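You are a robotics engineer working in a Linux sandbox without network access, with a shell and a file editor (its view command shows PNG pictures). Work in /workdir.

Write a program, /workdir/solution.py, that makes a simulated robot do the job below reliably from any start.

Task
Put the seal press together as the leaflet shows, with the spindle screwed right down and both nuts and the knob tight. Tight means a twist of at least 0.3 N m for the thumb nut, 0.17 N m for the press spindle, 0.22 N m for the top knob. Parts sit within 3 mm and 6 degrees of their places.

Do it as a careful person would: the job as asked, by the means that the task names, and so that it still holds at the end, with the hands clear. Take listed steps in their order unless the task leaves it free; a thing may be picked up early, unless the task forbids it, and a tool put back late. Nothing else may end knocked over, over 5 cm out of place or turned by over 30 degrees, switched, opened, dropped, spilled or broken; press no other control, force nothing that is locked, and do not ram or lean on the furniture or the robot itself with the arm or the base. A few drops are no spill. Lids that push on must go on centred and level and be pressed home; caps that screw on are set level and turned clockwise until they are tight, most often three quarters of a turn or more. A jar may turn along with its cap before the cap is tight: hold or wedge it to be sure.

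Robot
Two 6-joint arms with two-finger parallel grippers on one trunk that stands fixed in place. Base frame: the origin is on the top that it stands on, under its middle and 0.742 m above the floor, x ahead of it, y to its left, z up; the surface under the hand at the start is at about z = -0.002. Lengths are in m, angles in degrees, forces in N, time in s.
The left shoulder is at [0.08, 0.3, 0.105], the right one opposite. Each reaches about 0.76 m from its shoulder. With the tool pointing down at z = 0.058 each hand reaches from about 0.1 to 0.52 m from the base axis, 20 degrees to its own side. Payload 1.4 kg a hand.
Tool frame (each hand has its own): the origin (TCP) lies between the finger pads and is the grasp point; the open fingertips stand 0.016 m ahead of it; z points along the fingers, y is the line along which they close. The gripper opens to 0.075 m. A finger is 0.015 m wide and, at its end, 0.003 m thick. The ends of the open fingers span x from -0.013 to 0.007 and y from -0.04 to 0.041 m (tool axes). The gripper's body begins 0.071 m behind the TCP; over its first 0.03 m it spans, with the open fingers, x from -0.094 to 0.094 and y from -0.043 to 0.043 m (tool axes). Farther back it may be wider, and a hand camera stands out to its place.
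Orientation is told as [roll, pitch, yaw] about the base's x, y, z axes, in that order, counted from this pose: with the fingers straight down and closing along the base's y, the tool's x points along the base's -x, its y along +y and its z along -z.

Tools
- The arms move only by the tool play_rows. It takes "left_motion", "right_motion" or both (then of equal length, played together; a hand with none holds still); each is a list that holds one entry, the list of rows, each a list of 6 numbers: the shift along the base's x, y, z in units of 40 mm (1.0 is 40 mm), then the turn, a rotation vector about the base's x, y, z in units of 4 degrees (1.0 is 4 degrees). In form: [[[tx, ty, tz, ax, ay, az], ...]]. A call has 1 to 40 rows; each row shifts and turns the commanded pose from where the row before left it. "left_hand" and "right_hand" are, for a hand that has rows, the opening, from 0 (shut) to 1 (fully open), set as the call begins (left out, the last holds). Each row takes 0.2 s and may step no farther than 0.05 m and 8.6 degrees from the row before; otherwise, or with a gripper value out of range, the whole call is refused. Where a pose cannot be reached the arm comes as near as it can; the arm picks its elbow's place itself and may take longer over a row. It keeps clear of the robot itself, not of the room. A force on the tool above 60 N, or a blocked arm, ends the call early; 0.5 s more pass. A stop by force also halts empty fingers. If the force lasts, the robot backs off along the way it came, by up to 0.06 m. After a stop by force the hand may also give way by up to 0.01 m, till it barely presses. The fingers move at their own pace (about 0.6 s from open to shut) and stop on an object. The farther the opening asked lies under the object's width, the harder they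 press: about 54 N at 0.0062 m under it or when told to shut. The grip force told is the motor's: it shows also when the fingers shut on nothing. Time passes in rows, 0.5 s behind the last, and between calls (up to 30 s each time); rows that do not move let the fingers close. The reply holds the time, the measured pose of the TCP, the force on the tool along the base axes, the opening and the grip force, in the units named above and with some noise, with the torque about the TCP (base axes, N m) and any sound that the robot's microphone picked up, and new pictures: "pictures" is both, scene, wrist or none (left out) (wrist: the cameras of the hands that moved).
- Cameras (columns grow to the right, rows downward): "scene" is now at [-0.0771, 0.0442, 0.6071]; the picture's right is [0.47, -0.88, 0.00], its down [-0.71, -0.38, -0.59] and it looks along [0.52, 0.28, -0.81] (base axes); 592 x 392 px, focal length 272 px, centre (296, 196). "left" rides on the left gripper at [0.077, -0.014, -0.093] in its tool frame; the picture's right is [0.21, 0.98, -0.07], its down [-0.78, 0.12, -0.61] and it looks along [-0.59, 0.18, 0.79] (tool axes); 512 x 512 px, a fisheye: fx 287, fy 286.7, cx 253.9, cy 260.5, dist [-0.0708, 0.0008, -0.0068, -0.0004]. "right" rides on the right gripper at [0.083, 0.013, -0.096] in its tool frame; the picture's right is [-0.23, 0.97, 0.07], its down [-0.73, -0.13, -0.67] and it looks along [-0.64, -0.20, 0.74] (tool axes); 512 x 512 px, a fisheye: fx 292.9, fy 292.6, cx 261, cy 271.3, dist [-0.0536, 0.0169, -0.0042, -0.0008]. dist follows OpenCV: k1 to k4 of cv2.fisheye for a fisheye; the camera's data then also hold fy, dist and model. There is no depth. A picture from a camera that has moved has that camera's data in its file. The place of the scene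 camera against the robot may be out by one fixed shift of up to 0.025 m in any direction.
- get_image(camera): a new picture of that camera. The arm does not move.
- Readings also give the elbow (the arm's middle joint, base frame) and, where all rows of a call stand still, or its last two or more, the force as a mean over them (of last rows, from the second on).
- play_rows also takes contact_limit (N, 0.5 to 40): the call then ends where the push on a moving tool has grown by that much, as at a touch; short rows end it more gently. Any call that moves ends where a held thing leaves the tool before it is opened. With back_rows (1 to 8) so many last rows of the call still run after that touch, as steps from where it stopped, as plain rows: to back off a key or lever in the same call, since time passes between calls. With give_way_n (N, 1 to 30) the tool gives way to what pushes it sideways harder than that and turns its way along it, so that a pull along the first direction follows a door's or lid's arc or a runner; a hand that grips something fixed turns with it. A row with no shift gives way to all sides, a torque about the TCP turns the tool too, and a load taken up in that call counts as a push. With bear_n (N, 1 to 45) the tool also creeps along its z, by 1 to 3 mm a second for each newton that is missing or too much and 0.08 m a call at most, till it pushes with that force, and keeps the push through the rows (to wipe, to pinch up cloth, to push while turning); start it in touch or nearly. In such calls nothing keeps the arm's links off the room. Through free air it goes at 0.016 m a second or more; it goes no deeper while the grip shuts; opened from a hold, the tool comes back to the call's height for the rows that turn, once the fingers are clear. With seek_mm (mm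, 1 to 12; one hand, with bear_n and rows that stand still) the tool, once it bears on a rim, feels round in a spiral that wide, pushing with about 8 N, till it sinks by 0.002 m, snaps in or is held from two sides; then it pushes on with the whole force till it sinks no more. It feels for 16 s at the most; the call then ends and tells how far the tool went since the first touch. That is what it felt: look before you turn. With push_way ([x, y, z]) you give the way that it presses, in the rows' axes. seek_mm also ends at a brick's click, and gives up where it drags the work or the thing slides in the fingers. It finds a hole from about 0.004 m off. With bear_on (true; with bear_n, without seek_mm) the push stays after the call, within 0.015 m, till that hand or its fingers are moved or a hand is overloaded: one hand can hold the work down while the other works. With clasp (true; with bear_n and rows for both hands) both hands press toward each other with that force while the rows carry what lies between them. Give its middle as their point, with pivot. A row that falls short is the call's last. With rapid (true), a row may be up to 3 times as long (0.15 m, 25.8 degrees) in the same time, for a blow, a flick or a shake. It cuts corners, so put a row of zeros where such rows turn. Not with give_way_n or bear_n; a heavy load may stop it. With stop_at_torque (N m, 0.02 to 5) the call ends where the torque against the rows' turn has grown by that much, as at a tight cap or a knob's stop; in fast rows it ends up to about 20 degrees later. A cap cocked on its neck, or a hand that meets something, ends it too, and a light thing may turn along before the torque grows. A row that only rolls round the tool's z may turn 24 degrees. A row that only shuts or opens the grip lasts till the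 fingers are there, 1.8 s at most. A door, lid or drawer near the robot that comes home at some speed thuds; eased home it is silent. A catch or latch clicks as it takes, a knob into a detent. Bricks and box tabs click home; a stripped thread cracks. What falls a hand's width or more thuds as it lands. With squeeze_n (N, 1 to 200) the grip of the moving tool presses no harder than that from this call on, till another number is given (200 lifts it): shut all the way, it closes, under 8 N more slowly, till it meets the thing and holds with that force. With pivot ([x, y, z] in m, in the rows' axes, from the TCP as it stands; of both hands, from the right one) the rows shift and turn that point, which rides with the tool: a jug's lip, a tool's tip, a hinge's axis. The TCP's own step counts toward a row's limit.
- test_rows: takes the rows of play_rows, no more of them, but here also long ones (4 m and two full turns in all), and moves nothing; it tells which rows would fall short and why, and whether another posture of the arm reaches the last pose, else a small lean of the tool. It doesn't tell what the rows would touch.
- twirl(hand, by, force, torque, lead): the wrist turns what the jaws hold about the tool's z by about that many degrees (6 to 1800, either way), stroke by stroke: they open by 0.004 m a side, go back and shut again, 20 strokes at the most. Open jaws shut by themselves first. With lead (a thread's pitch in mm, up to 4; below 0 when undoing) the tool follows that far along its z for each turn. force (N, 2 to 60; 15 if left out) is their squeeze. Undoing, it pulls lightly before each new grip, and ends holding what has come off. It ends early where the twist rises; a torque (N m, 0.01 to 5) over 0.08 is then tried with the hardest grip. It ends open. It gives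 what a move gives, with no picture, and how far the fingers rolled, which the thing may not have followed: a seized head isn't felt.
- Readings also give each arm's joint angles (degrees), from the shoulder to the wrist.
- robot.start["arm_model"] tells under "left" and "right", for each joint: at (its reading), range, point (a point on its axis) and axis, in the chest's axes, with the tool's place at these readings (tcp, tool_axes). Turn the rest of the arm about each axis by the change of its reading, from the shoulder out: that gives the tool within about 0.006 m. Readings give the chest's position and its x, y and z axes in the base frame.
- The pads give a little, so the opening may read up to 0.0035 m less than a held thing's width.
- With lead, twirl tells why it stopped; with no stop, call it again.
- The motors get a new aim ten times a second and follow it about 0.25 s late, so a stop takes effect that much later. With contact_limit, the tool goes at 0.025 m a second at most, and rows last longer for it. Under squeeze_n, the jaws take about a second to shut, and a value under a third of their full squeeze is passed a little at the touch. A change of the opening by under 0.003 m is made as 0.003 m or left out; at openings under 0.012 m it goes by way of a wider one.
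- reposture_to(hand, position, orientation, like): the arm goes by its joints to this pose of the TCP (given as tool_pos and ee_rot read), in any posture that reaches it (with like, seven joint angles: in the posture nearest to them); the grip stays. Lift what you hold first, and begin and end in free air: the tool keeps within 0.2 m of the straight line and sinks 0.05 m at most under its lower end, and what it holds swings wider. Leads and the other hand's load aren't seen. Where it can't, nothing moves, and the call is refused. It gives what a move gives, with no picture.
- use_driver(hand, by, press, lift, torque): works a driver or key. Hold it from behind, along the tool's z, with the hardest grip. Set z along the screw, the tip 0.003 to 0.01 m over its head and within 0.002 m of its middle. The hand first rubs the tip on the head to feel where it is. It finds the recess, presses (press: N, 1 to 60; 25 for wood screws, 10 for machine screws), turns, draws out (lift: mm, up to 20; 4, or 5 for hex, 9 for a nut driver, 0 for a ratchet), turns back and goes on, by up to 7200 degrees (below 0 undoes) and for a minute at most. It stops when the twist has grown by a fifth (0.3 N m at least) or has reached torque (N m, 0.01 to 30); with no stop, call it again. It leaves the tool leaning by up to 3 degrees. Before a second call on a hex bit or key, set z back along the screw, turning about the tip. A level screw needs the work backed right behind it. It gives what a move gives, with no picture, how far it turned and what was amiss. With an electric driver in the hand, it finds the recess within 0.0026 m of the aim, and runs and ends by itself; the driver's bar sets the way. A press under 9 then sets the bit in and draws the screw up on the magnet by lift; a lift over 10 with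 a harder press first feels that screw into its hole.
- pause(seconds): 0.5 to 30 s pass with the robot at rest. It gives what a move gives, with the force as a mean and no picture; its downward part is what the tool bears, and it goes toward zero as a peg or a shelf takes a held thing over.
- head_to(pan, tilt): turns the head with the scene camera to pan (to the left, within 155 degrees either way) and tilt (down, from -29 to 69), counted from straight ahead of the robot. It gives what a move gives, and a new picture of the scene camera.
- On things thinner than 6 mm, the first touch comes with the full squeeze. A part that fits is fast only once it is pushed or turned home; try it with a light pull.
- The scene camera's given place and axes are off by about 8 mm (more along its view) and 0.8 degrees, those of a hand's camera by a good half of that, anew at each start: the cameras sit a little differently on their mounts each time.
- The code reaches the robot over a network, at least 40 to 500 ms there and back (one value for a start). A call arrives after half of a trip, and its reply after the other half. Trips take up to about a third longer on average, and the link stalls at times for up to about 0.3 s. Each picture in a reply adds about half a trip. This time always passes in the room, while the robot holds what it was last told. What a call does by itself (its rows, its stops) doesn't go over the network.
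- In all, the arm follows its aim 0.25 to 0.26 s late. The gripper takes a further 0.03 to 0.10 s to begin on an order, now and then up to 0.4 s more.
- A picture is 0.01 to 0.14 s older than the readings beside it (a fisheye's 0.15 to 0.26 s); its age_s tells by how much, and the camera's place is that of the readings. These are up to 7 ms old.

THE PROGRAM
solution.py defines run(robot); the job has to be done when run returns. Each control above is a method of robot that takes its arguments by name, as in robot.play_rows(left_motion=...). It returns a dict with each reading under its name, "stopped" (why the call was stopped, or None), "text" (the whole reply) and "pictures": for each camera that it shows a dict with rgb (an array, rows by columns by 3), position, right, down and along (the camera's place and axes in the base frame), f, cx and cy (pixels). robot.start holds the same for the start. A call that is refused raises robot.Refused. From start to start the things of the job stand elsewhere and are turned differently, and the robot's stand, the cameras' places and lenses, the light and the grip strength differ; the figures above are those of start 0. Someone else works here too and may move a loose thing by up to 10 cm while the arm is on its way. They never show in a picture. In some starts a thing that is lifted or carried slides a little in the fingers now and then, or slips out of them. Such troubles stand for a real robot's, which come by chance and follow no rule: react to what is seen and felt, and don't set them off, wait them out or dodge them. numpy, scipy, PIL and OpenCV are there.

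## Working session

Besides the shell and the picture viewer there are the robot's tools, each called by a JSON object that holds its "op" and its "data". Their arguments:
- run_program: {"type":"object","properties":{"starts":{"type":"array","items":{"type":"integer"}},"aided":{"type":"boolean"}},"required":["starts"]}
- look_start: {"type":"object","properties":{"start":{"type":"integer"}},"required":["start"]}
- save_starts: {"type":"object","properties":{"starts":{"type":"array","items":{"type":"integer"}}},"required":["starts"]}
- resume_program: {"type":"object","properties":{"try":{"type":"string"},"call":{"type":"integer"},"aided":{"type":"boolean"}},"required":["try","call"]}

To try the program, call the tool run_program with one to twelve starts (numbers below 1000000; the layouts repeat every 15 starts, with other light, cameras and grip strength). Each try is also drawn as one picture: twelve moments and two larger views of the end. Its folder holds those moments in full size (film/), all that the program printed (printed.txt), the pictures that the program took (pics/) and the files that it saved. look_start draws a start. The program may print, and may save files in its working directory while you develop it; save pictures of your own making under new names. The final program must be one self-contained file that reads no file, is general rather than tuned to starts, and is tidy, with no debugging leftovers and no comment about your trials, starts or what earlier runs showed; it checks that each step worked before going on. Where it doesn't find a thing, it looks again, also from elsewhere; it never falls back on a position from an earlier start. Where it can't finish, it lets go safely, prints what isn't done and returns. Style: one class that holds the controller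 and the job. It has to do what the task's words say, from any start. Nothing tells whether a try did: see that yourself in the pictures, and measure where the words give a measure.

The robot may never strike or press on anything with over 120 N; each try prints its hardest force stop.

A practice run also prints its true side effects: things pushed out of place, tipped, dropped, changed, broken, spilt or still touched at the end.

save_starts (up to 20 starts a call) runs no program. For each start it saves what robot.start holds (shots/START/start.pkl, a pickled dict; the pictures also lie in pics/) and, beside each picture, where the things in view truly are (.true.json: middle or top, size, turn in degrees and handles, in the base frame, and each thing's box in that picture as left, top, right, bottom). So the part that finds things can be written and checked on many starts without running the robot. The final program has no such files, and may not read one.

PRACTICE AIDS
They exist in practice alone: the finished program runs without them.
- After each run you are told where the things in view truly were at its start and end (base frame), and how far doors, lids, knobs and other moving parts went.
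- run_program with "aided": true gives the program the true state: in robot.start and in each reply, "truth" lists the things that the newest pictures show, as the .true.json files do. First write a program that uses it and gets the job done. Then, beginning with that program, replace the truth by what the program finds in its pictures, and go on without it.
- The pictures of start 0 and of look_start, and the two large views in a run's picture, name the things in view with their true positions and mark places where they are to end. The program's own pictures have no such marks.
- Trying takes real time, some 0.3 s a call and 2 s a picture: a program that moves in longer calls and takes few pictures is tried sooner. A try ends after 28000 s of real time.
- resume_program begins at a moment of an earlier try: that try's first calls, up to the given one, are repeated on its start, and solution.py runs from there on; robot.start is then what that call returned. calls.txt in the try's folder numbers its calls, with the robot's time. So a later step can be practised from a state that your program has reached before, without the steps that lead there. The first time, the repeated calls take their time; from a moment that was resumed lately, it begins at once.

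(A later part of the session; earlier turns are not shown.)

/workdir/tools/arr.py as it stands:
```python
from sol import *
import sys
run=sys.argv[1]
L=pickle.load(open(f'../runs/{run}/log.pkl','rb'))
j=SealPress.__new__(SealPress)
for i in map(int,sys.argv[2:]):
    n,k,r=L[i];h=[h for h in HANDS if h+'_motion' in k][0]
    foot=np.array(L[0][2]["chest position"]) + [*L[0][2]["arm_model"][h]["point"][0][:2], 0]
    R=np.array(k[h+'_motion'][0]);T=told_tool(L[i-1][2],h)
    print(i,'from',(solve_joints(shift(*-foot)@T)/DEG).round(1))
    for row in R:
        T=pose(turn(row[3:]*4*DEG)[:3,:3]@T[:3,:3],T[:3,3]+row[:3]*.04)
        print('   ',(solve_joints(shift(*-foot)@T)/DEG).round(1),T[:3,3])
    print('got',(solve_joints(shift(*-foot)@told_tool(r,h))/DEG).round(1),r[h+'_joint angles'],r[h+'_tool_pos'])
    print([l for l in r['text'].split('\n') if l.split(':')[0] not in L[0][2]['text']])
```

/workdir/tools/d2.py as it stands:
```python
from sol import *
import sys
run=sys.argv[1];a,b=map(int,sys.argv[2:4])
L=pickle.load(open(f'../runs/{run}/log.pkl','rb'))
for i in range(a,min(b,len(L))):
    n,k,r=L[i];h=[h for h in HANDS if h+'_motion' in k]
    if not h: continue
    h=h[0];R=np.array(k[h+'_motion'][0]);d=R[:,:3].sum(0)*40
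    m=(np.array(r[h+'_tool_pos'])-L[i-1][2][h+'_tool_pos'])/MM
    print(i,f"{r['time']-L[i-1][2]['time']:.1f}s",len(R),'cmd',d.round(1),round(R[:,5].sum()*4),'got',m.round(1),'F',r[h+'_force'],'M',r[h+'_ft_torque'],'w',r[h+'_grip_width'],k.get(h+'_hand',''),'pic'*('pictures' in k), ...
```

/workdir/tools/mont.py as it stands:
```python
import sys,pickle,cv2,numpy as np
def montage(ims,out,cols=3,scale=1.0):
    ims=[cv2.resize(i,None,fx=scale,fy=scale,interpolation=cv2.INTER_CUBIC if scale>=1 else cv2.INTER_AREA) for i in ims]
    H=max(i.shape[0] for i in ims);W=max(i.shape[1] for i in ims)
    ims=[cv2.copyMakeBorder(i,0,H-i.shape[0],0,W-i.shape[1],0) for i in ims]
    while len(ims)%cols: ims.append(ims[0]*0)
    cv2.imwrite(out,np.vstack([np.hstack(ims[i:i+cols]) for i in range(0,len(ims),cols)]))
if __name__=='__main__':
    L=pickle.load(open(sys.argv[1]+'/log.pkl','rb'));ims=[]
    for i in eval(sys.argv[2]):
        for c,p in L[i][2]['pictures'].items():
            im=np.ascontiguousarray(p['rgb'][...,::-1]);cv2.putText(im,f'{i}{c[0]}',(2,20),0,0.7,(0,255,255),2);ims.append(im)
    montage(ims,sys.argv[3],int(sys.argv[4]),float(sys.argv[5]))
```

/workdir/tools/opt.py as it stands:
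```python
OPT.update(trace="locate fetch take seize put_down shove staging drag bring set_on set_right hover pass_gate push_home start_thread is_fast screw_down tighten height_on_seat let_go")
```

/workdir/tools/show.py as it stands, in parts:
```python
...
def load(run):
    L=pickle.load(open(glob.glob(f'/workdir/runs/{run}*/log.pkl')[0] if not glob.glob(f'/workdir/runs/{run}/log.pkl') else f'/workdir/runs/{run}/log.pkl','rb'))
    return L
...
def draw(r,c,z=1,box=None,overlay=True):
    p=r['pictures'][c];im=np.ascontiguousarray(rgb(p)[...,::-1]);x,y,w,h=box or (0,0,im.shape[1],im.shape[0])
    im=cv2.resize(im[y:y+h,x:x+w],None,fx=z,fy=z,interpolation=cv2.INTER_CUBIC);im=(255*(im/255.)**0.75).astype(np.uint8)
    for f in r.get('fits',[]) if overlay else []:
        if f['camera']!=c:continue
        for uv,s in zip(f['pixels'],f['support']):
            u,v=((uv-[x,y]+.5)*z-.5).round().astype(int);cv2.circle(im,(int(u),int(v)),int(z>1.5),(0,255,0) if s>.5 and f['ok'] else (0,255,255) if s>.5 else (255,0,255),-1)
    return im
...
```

View /workdir/tmp/a.png

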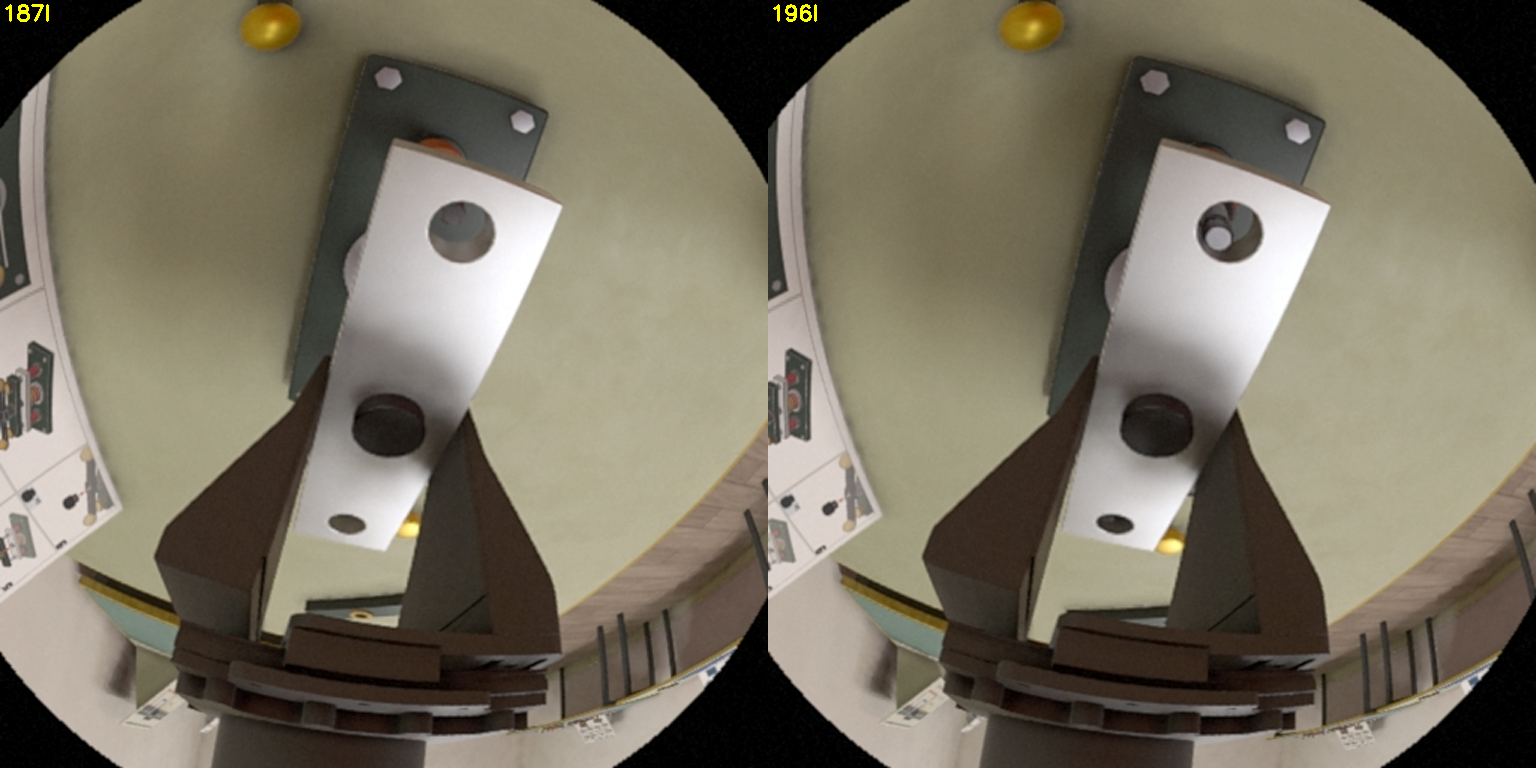

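```bash
cd /workdir/tools && for x in "018_start30 465 470" "018_start33 396 402" "018_start39 424 432" "018_start39 1007 1013" "018_start40 569 578" "019_start44 240 246"; do set -- $x; echo "== $x"; python3 d2.py $1 $2 $3 | cut -c1-130; awk -v a=$(($2-12)) -v b=$3 '{n=substr($1,2)+0} n>=a && n<=b' ../runs/$1/dev.txt | grep " > \|TROUBLE" | tail -4 | cut -c1-100; done
```

```text
== 018_start30 465 470
465 0.8s 1 cmd [-0.   0.   1.5] 0 got [-0.4 -0.1  0.4] F [-6.9, 1.2, -9.7] M [-0.39, -0.77, 0.02] w 0.0277   yaw -115.7 [169.0]
466 0.9s 1 cmd [-0.   0.   1.5] 0 got [0.  0.5 0.2] F [-7.5, 1.8, -12.3] M [-0.25, -0.66, 0.07] w 0.0277   yaw -115.6 [169.0]
467 0.9s 1 cmd [ 1.  -0.4  1.4] 0 got [ 0.2 -0.1  0.3] F [-2.5, 0.2, -12.5] M [-0.25, -0.58, 0.08] w 0.0277   yaw -115.8 [168.0]
468 2.1s 7 cmd [12.9 -5.2 12.9] 0 got [ 1.9 -1.1  2.8] F [-14.2, 3.8, -40.4] M [-0.3, -0.75, 0.06] w 0.0281   yaw -115.5 [168.0]
469 4.5s 40 cmd [-24.    2.8  15. ] 114 got [-3.1 -1.   0.2] F [1.7, -1.2, -6.9] M [0.11, -0.17, 0.07] w 0.0281   yaw -68.8 [-140.
[462 808s]   > is_fast left
[468 814s]   > hover left [0.6 0.5 101.8] 0.0007 2
== 018_start33 396 402
396 1.9s 5 cmd [  1.3   1.7 -13.3] 1 got [  0.1   2.6 -15.1] F [-1.4, 1.9, 0.2] M [0.05, -0.04, 0.05] w 0.075   yaw -151.0 [-63.0]
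397 1.0s 1 cmd [0. 0. 0.] 0 got [ 0.1 -0.1 -0.2] F [-2.3, 1.6, 1.2] M [0.02, -0.04, 0.03] w 0.075  pic yaw -151.0 [-63.0]
398 1.4s 1 cmd [0. 0. 0.] 0 got [-0.2 -0.4 -0.3] F [-1.1, 0.5, -1.3] M [0.03, -0.02, 0.04] w 0.046 0.6155854741144361  yaw -151.2 
399 1.7s 5 cmd [ 12.1   5.  -11.2] 5 got [ 7.2  2.1 -9.6] F [-26.5, 6.3, 44.5] M [-3.87, 3.73, -2.5] w 0.0444   yaw -150.5 [-63.0]
400 2.1s 1 cmd [0. 0. 0.] 0 got [ 2.8 -1.8 -0.4] F [-20.5, -2.4, 35.5] M [-2.48, 3.27, -0.96] w 0.0315 0.0  yaw -148.3 [-57.0]
401 1.7s 5 cmd [-19.  -14.1  33.9] -1 got [-16.3 -12.1  28.3] F [0.8, 0.9, -5.3] M [-0.01, -0.04, -0.02] w 0.0315   yaw -148.6 [-5
[392 706s]  > choose_grasp spindle [383.8 -383.8 15.2] 0
[392 706s]  > take right spindle [-5.7 -0. 50.2]
[392 706s]   > seize right spindle [-5.7 -0. 50.2]
[402 728s] > fit spindle 0
== 018_start39 424 432
424 0.8s 1 cmd [0. 0. 0.] 0 got [0.5 0.3 0.1] F [-2.5, -1.5, 6.2] M [0.03, 0.47, 0.14] w 0.0747  pic yaw -148.7 []
425 2.0s 5 cmd [  2.3   2.5 -14.7] 0 got [ 3.5  9.1 -2.6] F [-2.7, -2.3, 14.3] M [0.18, 1.2, 0.28] w 0.0747   yaw -154.7 [-70.0]
426 0.8s 1 cmd [0. 0. 0.] 0 got [ 0.2  0.1 -0.1] F [-2.4, -1.5, 13.8] M [0.21, 1.21, 0.25] w 0.0747  pic yaw -154.9 [-70.0]
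427 2.3s 7 cmd [ -2.5  -7.  -13.5] 3 got [-0.2  0.6 -1.4] F [-2.9, -1.3, 22.9] M [0.22, 1.95, 0.32] w 0.075   yaw -154.8 [-70.0]
428 0.9s 1 cmd [0. 0. 0.] 0 got [0.1 0.1 0. ] F [-2.7, -2.2, 23.0] M [0.26, 1.97, 0.28] w 0.075  pic yaw -155.0 [-70.0]
429 1.3s 1 cmd [0. 0. 0.] 0 got [ -0.9  -4.7 -14.6] F [-1.1, 1.0, 12.8] M [-0.48, 1.36, -0.11] w 0.0459 0.6072261168072177  yaw -1
430 2.1s 7 cmd [  4.2  -1.1 -33.3] 2 got [  0.7   4.1 -13.1] F [-6.4, -12.2, 53.7] M [-1.44, 5.95, 1.2] w 0.0456   yaw -147.3 [-70
431 1.0s 1 cmd [0. 0. 0.] 0 got [ 2.1 -3.9  9.7] F [-0.5, -4.4, 18.2] M [-0.68, 1.99, 0.71] w 0.0341 0.0  yaw -146.9 [-65.0]
[419 812s]  > locate spindle
[421 816s]  > choose_grasp spindle [343.7 55. 11.4] 0
[421 816s]  > take left spindle [-5.7 -0. 49.4]
[421 816s]   > seize left spindle [-5.7 -0. 49.4]
== 018_start39 1007 1013
1007 0.8s 1 cmd [0. 0. 0.] 0 got [-0.6 -0.7 -0.1] F [2.5, -0.2, 0.8] M [-0.04, -0.03, -0.04] w 0.075  pic yaw -11.9 []
1008 3.8s 13 cmd [ 24.9  -5.4 -16.5] 70 got [ 26.2  -7.  -14.8] F [-0.6, 0.2, 1.2] M [-0.05, -0.06, 0.0] w 0.0409 0.55255372316088
1009 1.9s 6 cmd [-20.6   5.  -25.5] -2 got [-13.6   3.8 -16.7] F [2.8, 0.7, 31.1] M [0.27, 0.35, 0.02] w 0.0406   yaw 58.9 [-11.0]
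1010 1.0s 2 cmd [-2.9  2.7 -0.4] 6 got [-0.4  1.2  0. ] F [3.7, 2.0, 29.2] M [0.17, 0.23, -0.08] w 0.0406   yaw 63.6 [-6.0]
1011 5.7s 1 cmd [0. 0. 0.] 0 got [-9.3  5.1 -0.9] F [0.9, 2.5, 27.9] M [0.05, -0.05, -0.03] w 0.0146 0.0  yaw 63.8 [-5.0]
1012 1.2s 14 cmd [-11.8   2.8 -12. ] -156 got [ 1.  -1.   3.5] F [0.7, 1.2, 17.6] M [-0.01, -0.1, -0.04] w 0.0127   yaw 59.5 [-11.
[1003 1623s]  > let_go left True 0.0300
[1005 1626s] > height_on_seat knob 0
[1007 1631s] > screw_down knob
[1013 1645s]  > tighten knob [332.4 232.6 165.] 0.0560 arr(32,) 0.2700
== 018_start40 569 578
569 0.8s 1 cmd [0. 0. 0.] 0 got [ 0.  -0.1  0. ] F [-5.0, 4.1, 5.8] M [-0.5, -0.56, 0.14] w 0.074  pic yaw 35.6 []
570 1.8s 5 cmd [ 6.6 -4.1 -8.6] 0 got [-1.1  0.3 -8.6] F [-11.2, 4.5, 15.1] M [-0.36, -1.71, 0.46] w 0.0736   yaw 37.5 [85.0]
571 0.8s 1 cmd [0. 0. 0.] 0 got [ 0.   0.2 -0.1] F [-11.5, 3.6, 14.5] M [-0.39, -1.76, 0.47] w 0.0736  pic yaw 37.4 [85.0]
572 1.7s 5 cmd [ 7.2 -4.8 -0.6] -2 got [-0.1  0.7 -0.6] F [-12.8, 6.5, 17.0] M [-0.48, -2.15, 0.65] w 0.0733   yaw 36.7 [85.0]
573 0.8s 1 cmd [0. 0. 0.] 0 got [0. 0. 0.] F [-13.4, 7.1, 16.5] M [-0.56, -2.06, 0.74] w 0.0733  pic yaw 36.7 [85.0]
574 1.3s 1 cmd [0. 0. 0.] 0 got [17.  -8.2 -0.8] F [-5.9, 3.7, 5.9] M [-0.2, -0.5, 0.33] w 0.0425 0.5730566501249849  yaw 36.1 [85
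575 1.6s 5 cmd [  7.8  -7.9 -21.4] -1 got [ -2.4   2.2 -17.7] F [-11.3, 11.5, 36.9] M [-0.84, -1.45, 0.87] w 0.0414   yaw 37.4 [85
576 1.0s 1 cmd [0. 0. 0.] 0 got [ 4.  -4.6 -0.7] F [-6.0, 11.9, 34.5] M [-0.64, 0.11, 0.5] w 0.0274 0.0  yaw 35.8 [82.0]
577 1.6s 5 cmd [ 5.  -7.8 40.6] 0 got [10.5 -9.5 31.5] F [-2.5, 4.2, -5.3] M [-0.18, -0.15, 0.11] w 0.0274   yaw 35.2 [81.0]
[566 968s]  > choose_grasp knob [253.1 251.8 -3.5] 0
[566 968s]  > take left knob [-0.8 -0.7 25.9]
[566 968s]   > seize left knob [-0.8 -0.7 25.9]
[578 987s] > fit knob 0
== 019_start44 240 246
240 1.4s 4 cmd [ -7.5   1.6 -20.9] 0 got [-13.    4.9 -18.6] F [4.1, -2.2, 0.6] M [0.03, 0.02, -0.02] w 0.041   yaw -27.0 [-92.0]
241 0.8s 1 cmd [0. 0. 0.] 0 got [ 0.6 -0.5 -0.5] F [-3.2, 2.1, -1.8] M [0.04, -0.05, -0.02] w 0.041   yaw -26.9 [-92.0]
242 0.9s 1 cmd [0. 0. 0.] 0 got [ 1.1 -1.4  1.3] F [-7.2, 4.4, -0.5] M [0.05, 0.0, 0.0] w 0.0257 0.0  yaw -27.0 [-92.0]
243 2.0s 7 cmd [-26.1  11.6 -28.4] 0 got [ -0.6  -1.3 -15.7] F [-6.8, 4.6, 26.1] M [-0.67, -1.44, -0.03] w 0.0257   yaw -26.8 [-92
244 0.7s 1 cmd [0. 0. 0.] 0 got [0.  0.1 0.1] F [-4.0, 2.1, 27.3] M [-0.36, -1.03, -0.04] w 0.0257  pic yaw -26.8 [-92.0]
245 2.5s 8 cmd [-221.4   14.8  134.3] 39 got [-246.8   31.5  117.9] F [2.5, -0.6, 1.1] M [0.07, -0.02, -0.01] w 0.0257   yaw 11.1 
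[244 336s] > bring nut -62
[246 339s] > set_on nut [-61.9 0. 101.8]
[246 339s]  > start_thread left [-61.9 0. 101.8] 0.1088
[246 339s]   > hover left [-61.9 0. 112.8] 0.0007 2
```

```bash
cd /workdir/tools && python3 arr.py 019_start44 240 243 | cut -c1-120;python3 arr.py 018_start33 399 | tail -2; python3 show.py 018_start33 "[397]" 1 - 2 0; cp ../tmp/a.png ../tmp/a1.png;  python3 show.py 018_start39 "[424,428]" 1 - 2 0; python3 -c "
import cv2,numpy as np
a=cv2.imread('../tmp/a1.png')[:,:512];b=cv2.imread('../tmp/a.png');cv2.imwrite('../tmp/a.png',np.hstack([a,b]))"
```

```text
240 from [-27.1  62.1  29.8  81.7  -1.7   0.1]
    [-27.2  61.6  31.7  80.7  -1.8  -0. ] [0.49 0.08 0.03]
    [-27.2  61.   34.4  79.2  -1.8  -0.1] [0.48 0.08 0.03]
    [-27.2  60.6  36.7  77.8  -1.9  -0.2] [0.48 0.08 0.02]
    [-27.3  60.5  37.8  77.1  -2.   -0.2] [0.48 0.08 0.02]
got [-27.2  60.9  36.6  79.5  -1.9  -0.2] [27.3, 60.7, 0.0, 37.0, 79.4, 88.1, 0.3] [0.4748, 0.0799, 0.0186]
["left joints allow a turn about the tool's z of: [120.0, -120.0]"]
243 from [-27.3  60.9  36.4  79.2  -2.   -0.3]
    [-27.3  61.9  34.   82.2  -2.   -0.4] [0.47 0.08 0.02]
    [-27.4  63.4  29.1  86.6  -2.1  -0.4] [0.47 0.08 0.03]
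    [-27.4  64.2  28.8  88.3  -2.1  -0.5] [0.46 0.08 0.03]
    [-27.4  65.2  29.   89.1  -2.2  -0.5] [0.46 0.09 0.02]
    [-27.4  66.8  29.2  89.   -2.2  -0.5] [0.45 0.09 0.01]
    [-27.4  68.2  29.4  88.9  -2.2  -0.6] [ 0.45  0.09 -0.  ]
    [-27.4  68.9  29.4  88.9  -2.3  -0.6] [ 0.45  0.09 -0.01]
got [-27.3  65.5  31.4  81.8  -2.4  -0.5] [27.3, 65.4, 0.0, 31.6, 81.6, 87.6, 0.5] [0.4759, 0.0767, 0.0037]
["left joints allow a turn about the tool's z of: [120.0, -120.0]"]
got [-49.4   5.6 145.6  20.3  42.7 103.8] [-49.4, 5.6, 0.0, 145.6, 20.4, 47.3, 103.8] [0.3329, -0.3972, 0.018]
["right joints allow a turn about the tool's z of: [10.0, -230.0]"]
```

View /workdir/tmp/a.png

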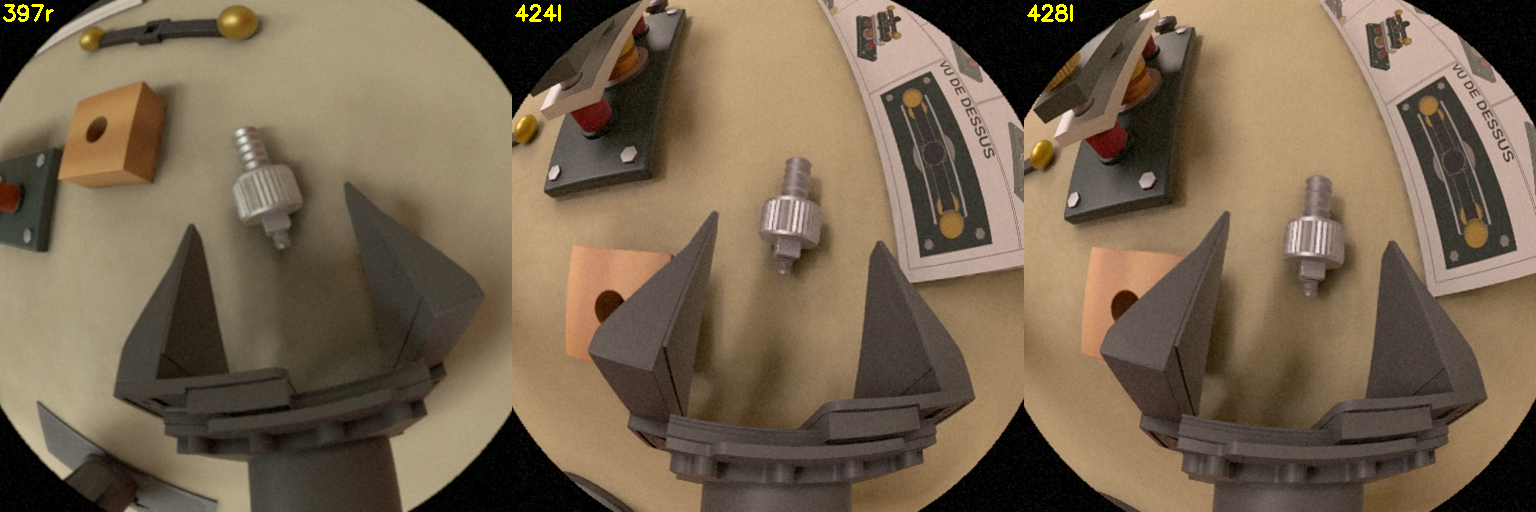

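```bash
cd /workdir/tools && cat drops.py; python3 drops.py '0*' | cut -c1-200
```

```text
import glob,re,sys
for f in sorted(glob.glob('/workdir/runs/%s_start*/dev.txt'%sys.argv[1])):
    L=open(f).read().split('\n');step=''
    for i,l in enumerate(L):
        m=re.search('=== MARK (\w+)',l)
        if m and m[1]!='recovered':step=m[1]
        if 'STOPPED' in l and 'left the tool' in l:
            k=step.replace('flyarm','fly arm')
            nx=next((x for x in L[i:] if 'FOUND '+k in x),'')
            print(f.split('/')[-2],l.split(']')[0],step,re.search('row \d+',l)[0],'|',nx.split(']')[0],' '.join(nx.split()[5:9]),nx.split('true')[-1])
012_start5 [306 579s nut row 1 |   
012_start6 [374 687s nut row 16 |   
012_start8 [353 610s nut row 7 |   
018_start32 [118 181s sleeve row 6 | [122 186s face 0 sc 0.99  [0.116 0.067 0.008] yaw -25.0 tilt 0
018_start32 [452 776s spindle row 5 | [456 783s face 90 sc 0.59  [0.266 -0.333 0.006] yaw 164.0 tilt 90
018_start32 [617 1130s flyarm row 5 | [621 1137s True face 0 sc  [0.443 -0.257 0.004] yaw -97.0 tilt 0
018_start33 [417 753s spindle row 1 |   
018_start33 [470 902s spindle row 2 |   
018_start42 [306 472s nut row 5 | [310 477s face 0 sc 0.94 [310 477s]   FOUND nut True face 0 sc 0.94 col 0.68 len 110 chi 1 [85. 62. 10.]
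018_start42 [905 1574s nut row 4 | [910 1580s face 0 sc 0.99  [0.286 -0.056 0.004] yaw 76.0 tilt 180
018_start42 [2109 3741s nut row 17 |   
019_start35 [255 368s nut row 1 | [259 373s face 180 sc 0.97  [0.446 -0.131 0.002] yaw -63.0 tilt 180
019_start35 [300 460s nut row 8 | [304 466s face 90 sc 0.79  [0.374 -0.395 0.008] yaw 167.0 tilt 94
019_start42 [189 253s plate row 6 |   
019_start43 [169 259s plate row 7 | [173 265s face 0 sc 0.91  [0.403 -0.141 0.02] yaw -82.0 tilt 17/workdir/tools/drops.py:5: SyntaxWarning: invalid escape sequence '\w'
  m=re.search('=== MARK (\w+)',l)
/workdir/tools/drops.py:10: SyntaxWarning: invalid escape sequence '\d'
  print(f.split('/')[-2],l.split(']')[0],step,re.search('row \d+',l)[0],'|',nx.split(']')[0],' '.join(nx.split()[5:9]),nx.split('true')[-1])
```

```bash
cd /workdir/tools && awk '{n=substr($1,2)+0} n>=760' ../runs/019_start45/dev.txt | grep "knob" | grep "FOUND\|see knob" | cut -c1-190 | head -14
```

```text
[764 1370s]   FOUND knob True face 0 sc 0.85 col 0.76 len 149 chi 0 [414. 289. 15.] err [-0.9 -0.2 1.] true [0.415 0.289 0.011] yaw 62.0 tilt 0
[767 1379s]    see knob OK sc 0.88 sh 1.00 len 174 d 0.18 chi 4 [-1.7 -3.3 -2.8 -0.2 0.3 -0.1] err [-2.6 -2.1 0.2] true [0.415 0.289 0.011] yaw 62.0 tilt 0
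[769 1382s]    see knob OK sc 0.84 sh 1.00 len 180 d 0.18 chi 1 [2.4 -0.4 -0.7 0. 0.2 0.1] err [-1.4 -2.4 0.2] true [0.415 0.289 0.011] yaw 62.0 tilt 0
[771 1385s]    see knob OK sc 0.85 sh 1.00 len 190 d 0.17 chi 0 [0.1 0.8 0.2 -0.1 0.1 -0.5] err [-1.2 -1.8 0.2] true [0.415 0.289 0.011] yaw 62.0 tilt 0
[778 1396s]   see knob no sc 0.44 sh 1.00 len 133 d 0.24 chi -1 [1.5 -0.5 -0.5 0. 0. -0.1] err [-3.2 -0.8 0.2] true [0.417 0.288 0.011] yaw 89.0 tilt 68
[786 1417s]   FOUND knob True face 90 sc 0.82 col 0.77 len 112 chi 4 [420. 290. 13.] err [-0. 0.6 1.5] true [0.417 0.288 0.011] yaw 89.0 tilt 68
[788 1424s]   see knob OK sc 0.95 sh 1.00 len 57 d 0.22 chi 5 [2.3 -1.7 -1.4 -6.1 -1.4 0.4] err [-0.6 -0. -0.3] true [0.417 0.288 0.011] yaw 89.0 tilt 68
[790 1431s]  see knob OK sc 0.60 sh 1.00 len 138 d 0.21 chi 1 [0.6 -0.7 -0.4 -2.5 -0.7 0.1] err [-0.6 -0.1 -0.4] true [0.417 0.288 0.011] yaw 89.0 tilt 68
[793 1435s]    see knob no sc 0.52 sh 1.00 len 185 d 0.16 chi -1 [-0.8 -0.9 -1.4 -3.9 -0.1 0.] err [-0.7 -0.1 -0.5] true [0.417 0.288 0.011] yaw 89.0 tilt 68
[797 1440s]   see knob no sc 0.60 sh 1.00 len 138 d 0.21 chi -1 [-0.9 -0. -0.9 -0.9 0.1 0.] err [-0.7 -0.1 -0.5] true [0.417 0.288 0.011] yaw 89.0 tilt 68
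[805 1462s]   FOUND knob True face 90 sc 0.88 col 0.77 len 92 chi 4 [419. 290. 13.] err [-0.3 0.8 1.9] true [0.417 0.288 0.011] yaw 89.0 tilt 68
[807 1469s]   see knob OK sc 0.93 sh 1.00 len 67 d 0.21 chi 5 [2.6 -1.5 -1.5 -4.7 -1.2 0.4] err [-0.8 0.1 -0.1] true [0.417 0.288 0.011] yaw 89.0 tilt 68
[809 1476s]  see knob OK sc 0.60 sh 1.00 len 137 d 0.22 chi 1 [0.8 -0.6 -0.7 -1.4 -0.8 0.1] err [-0.8 -0. -0.3] true [0.417 0.288 0.011] yaw 89.0 tilt 68
[812 1480s]    see knob no sc 0.51 sh 1.00 len 187 d 0.16 chi -1 [0.1 -1. -1. -3.4 -0.1 0.1] err [-0.8 -0. -0.4] true [0.417 0.288 0.011] yaw 89.0 tilt 68
```

```bash
cd /workdir/tools && cat > t1.py <<'E'
from sol import *
from show import *
L=load('019_start45');ims=[]
for i in (764,771,786,790,793,805):
    r=L[i][2];f=[f for f in r['fits'] if f['kind']=='knob'][-1]
    c=f['pixels'].mean(0).astype(int)
    r['fits']=[f]
    ims.append(draw(r,f['camera'],6,(c[0]-40,c[1]-40,80,80),True))
montage(ims,'/workdir/tmp/a.png',3)
E
python3 t1.py
```

```text
Traceback (most recent call last):
  File "/workdir/tools/t1.py", line 8, in <module>
    ims.append(draw(r,f['camera'],6,(c[0]-40,c[1]-40,80,80),True))
               ~~~~^^^^^^^^^^^^^^^^^^^^^^^^^^^^^^^^^^^^^^^^^^^^^^
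  File "/workdir/tools/show.py", line 12, in draw
    im=cv2.resize(im[y:y+h,x:x+w],None,fx=z,fy=z,interpolation=cv2.INTER_CUBIC);im=(255*(im/255.)**0.75).astype(np.uint8)
cv2.error: OpenCV(4.12.0) /io/opencv/modules/imgproc/src/resize.cpp:4208: error: (-215:Assertion failed) !ssize.empty() in function 'resize'
```

View /workdir/tmp/a.png

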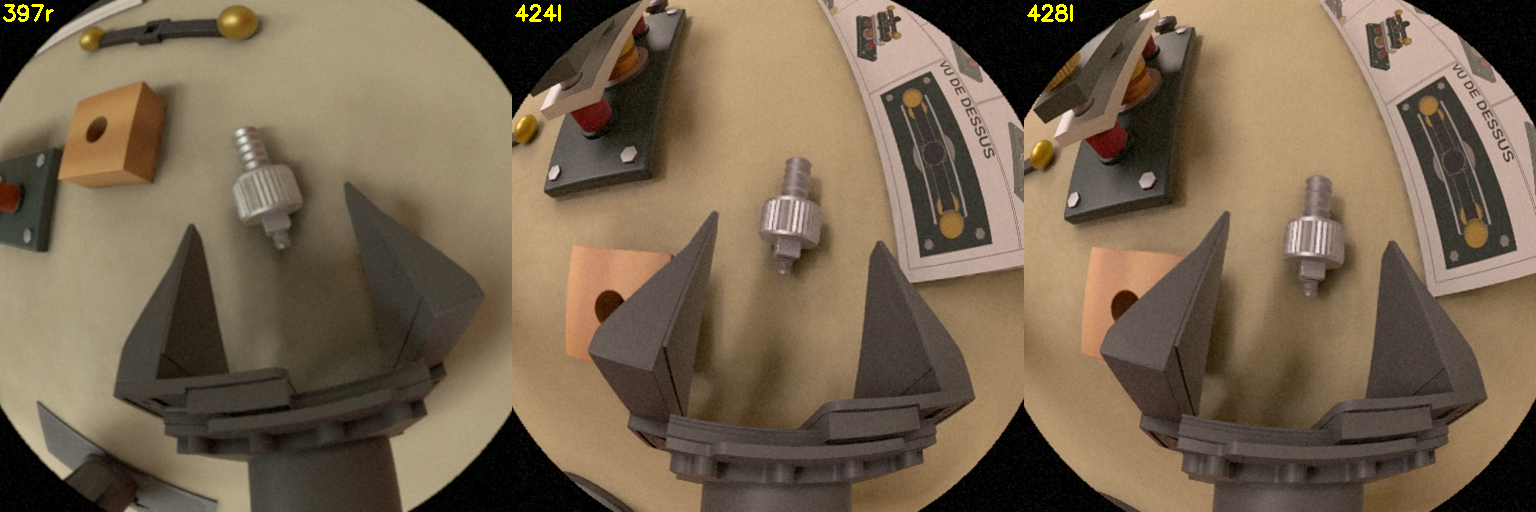

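```bash
cd /workdir/tools && sed -i 's/c=f\[.pixels.\].mean(0).astype(int)/c=f["pixels"].mean(0).astype(int).clip(40,470)/' t1.py && python3 t1.py
```

```text
(no output)
```

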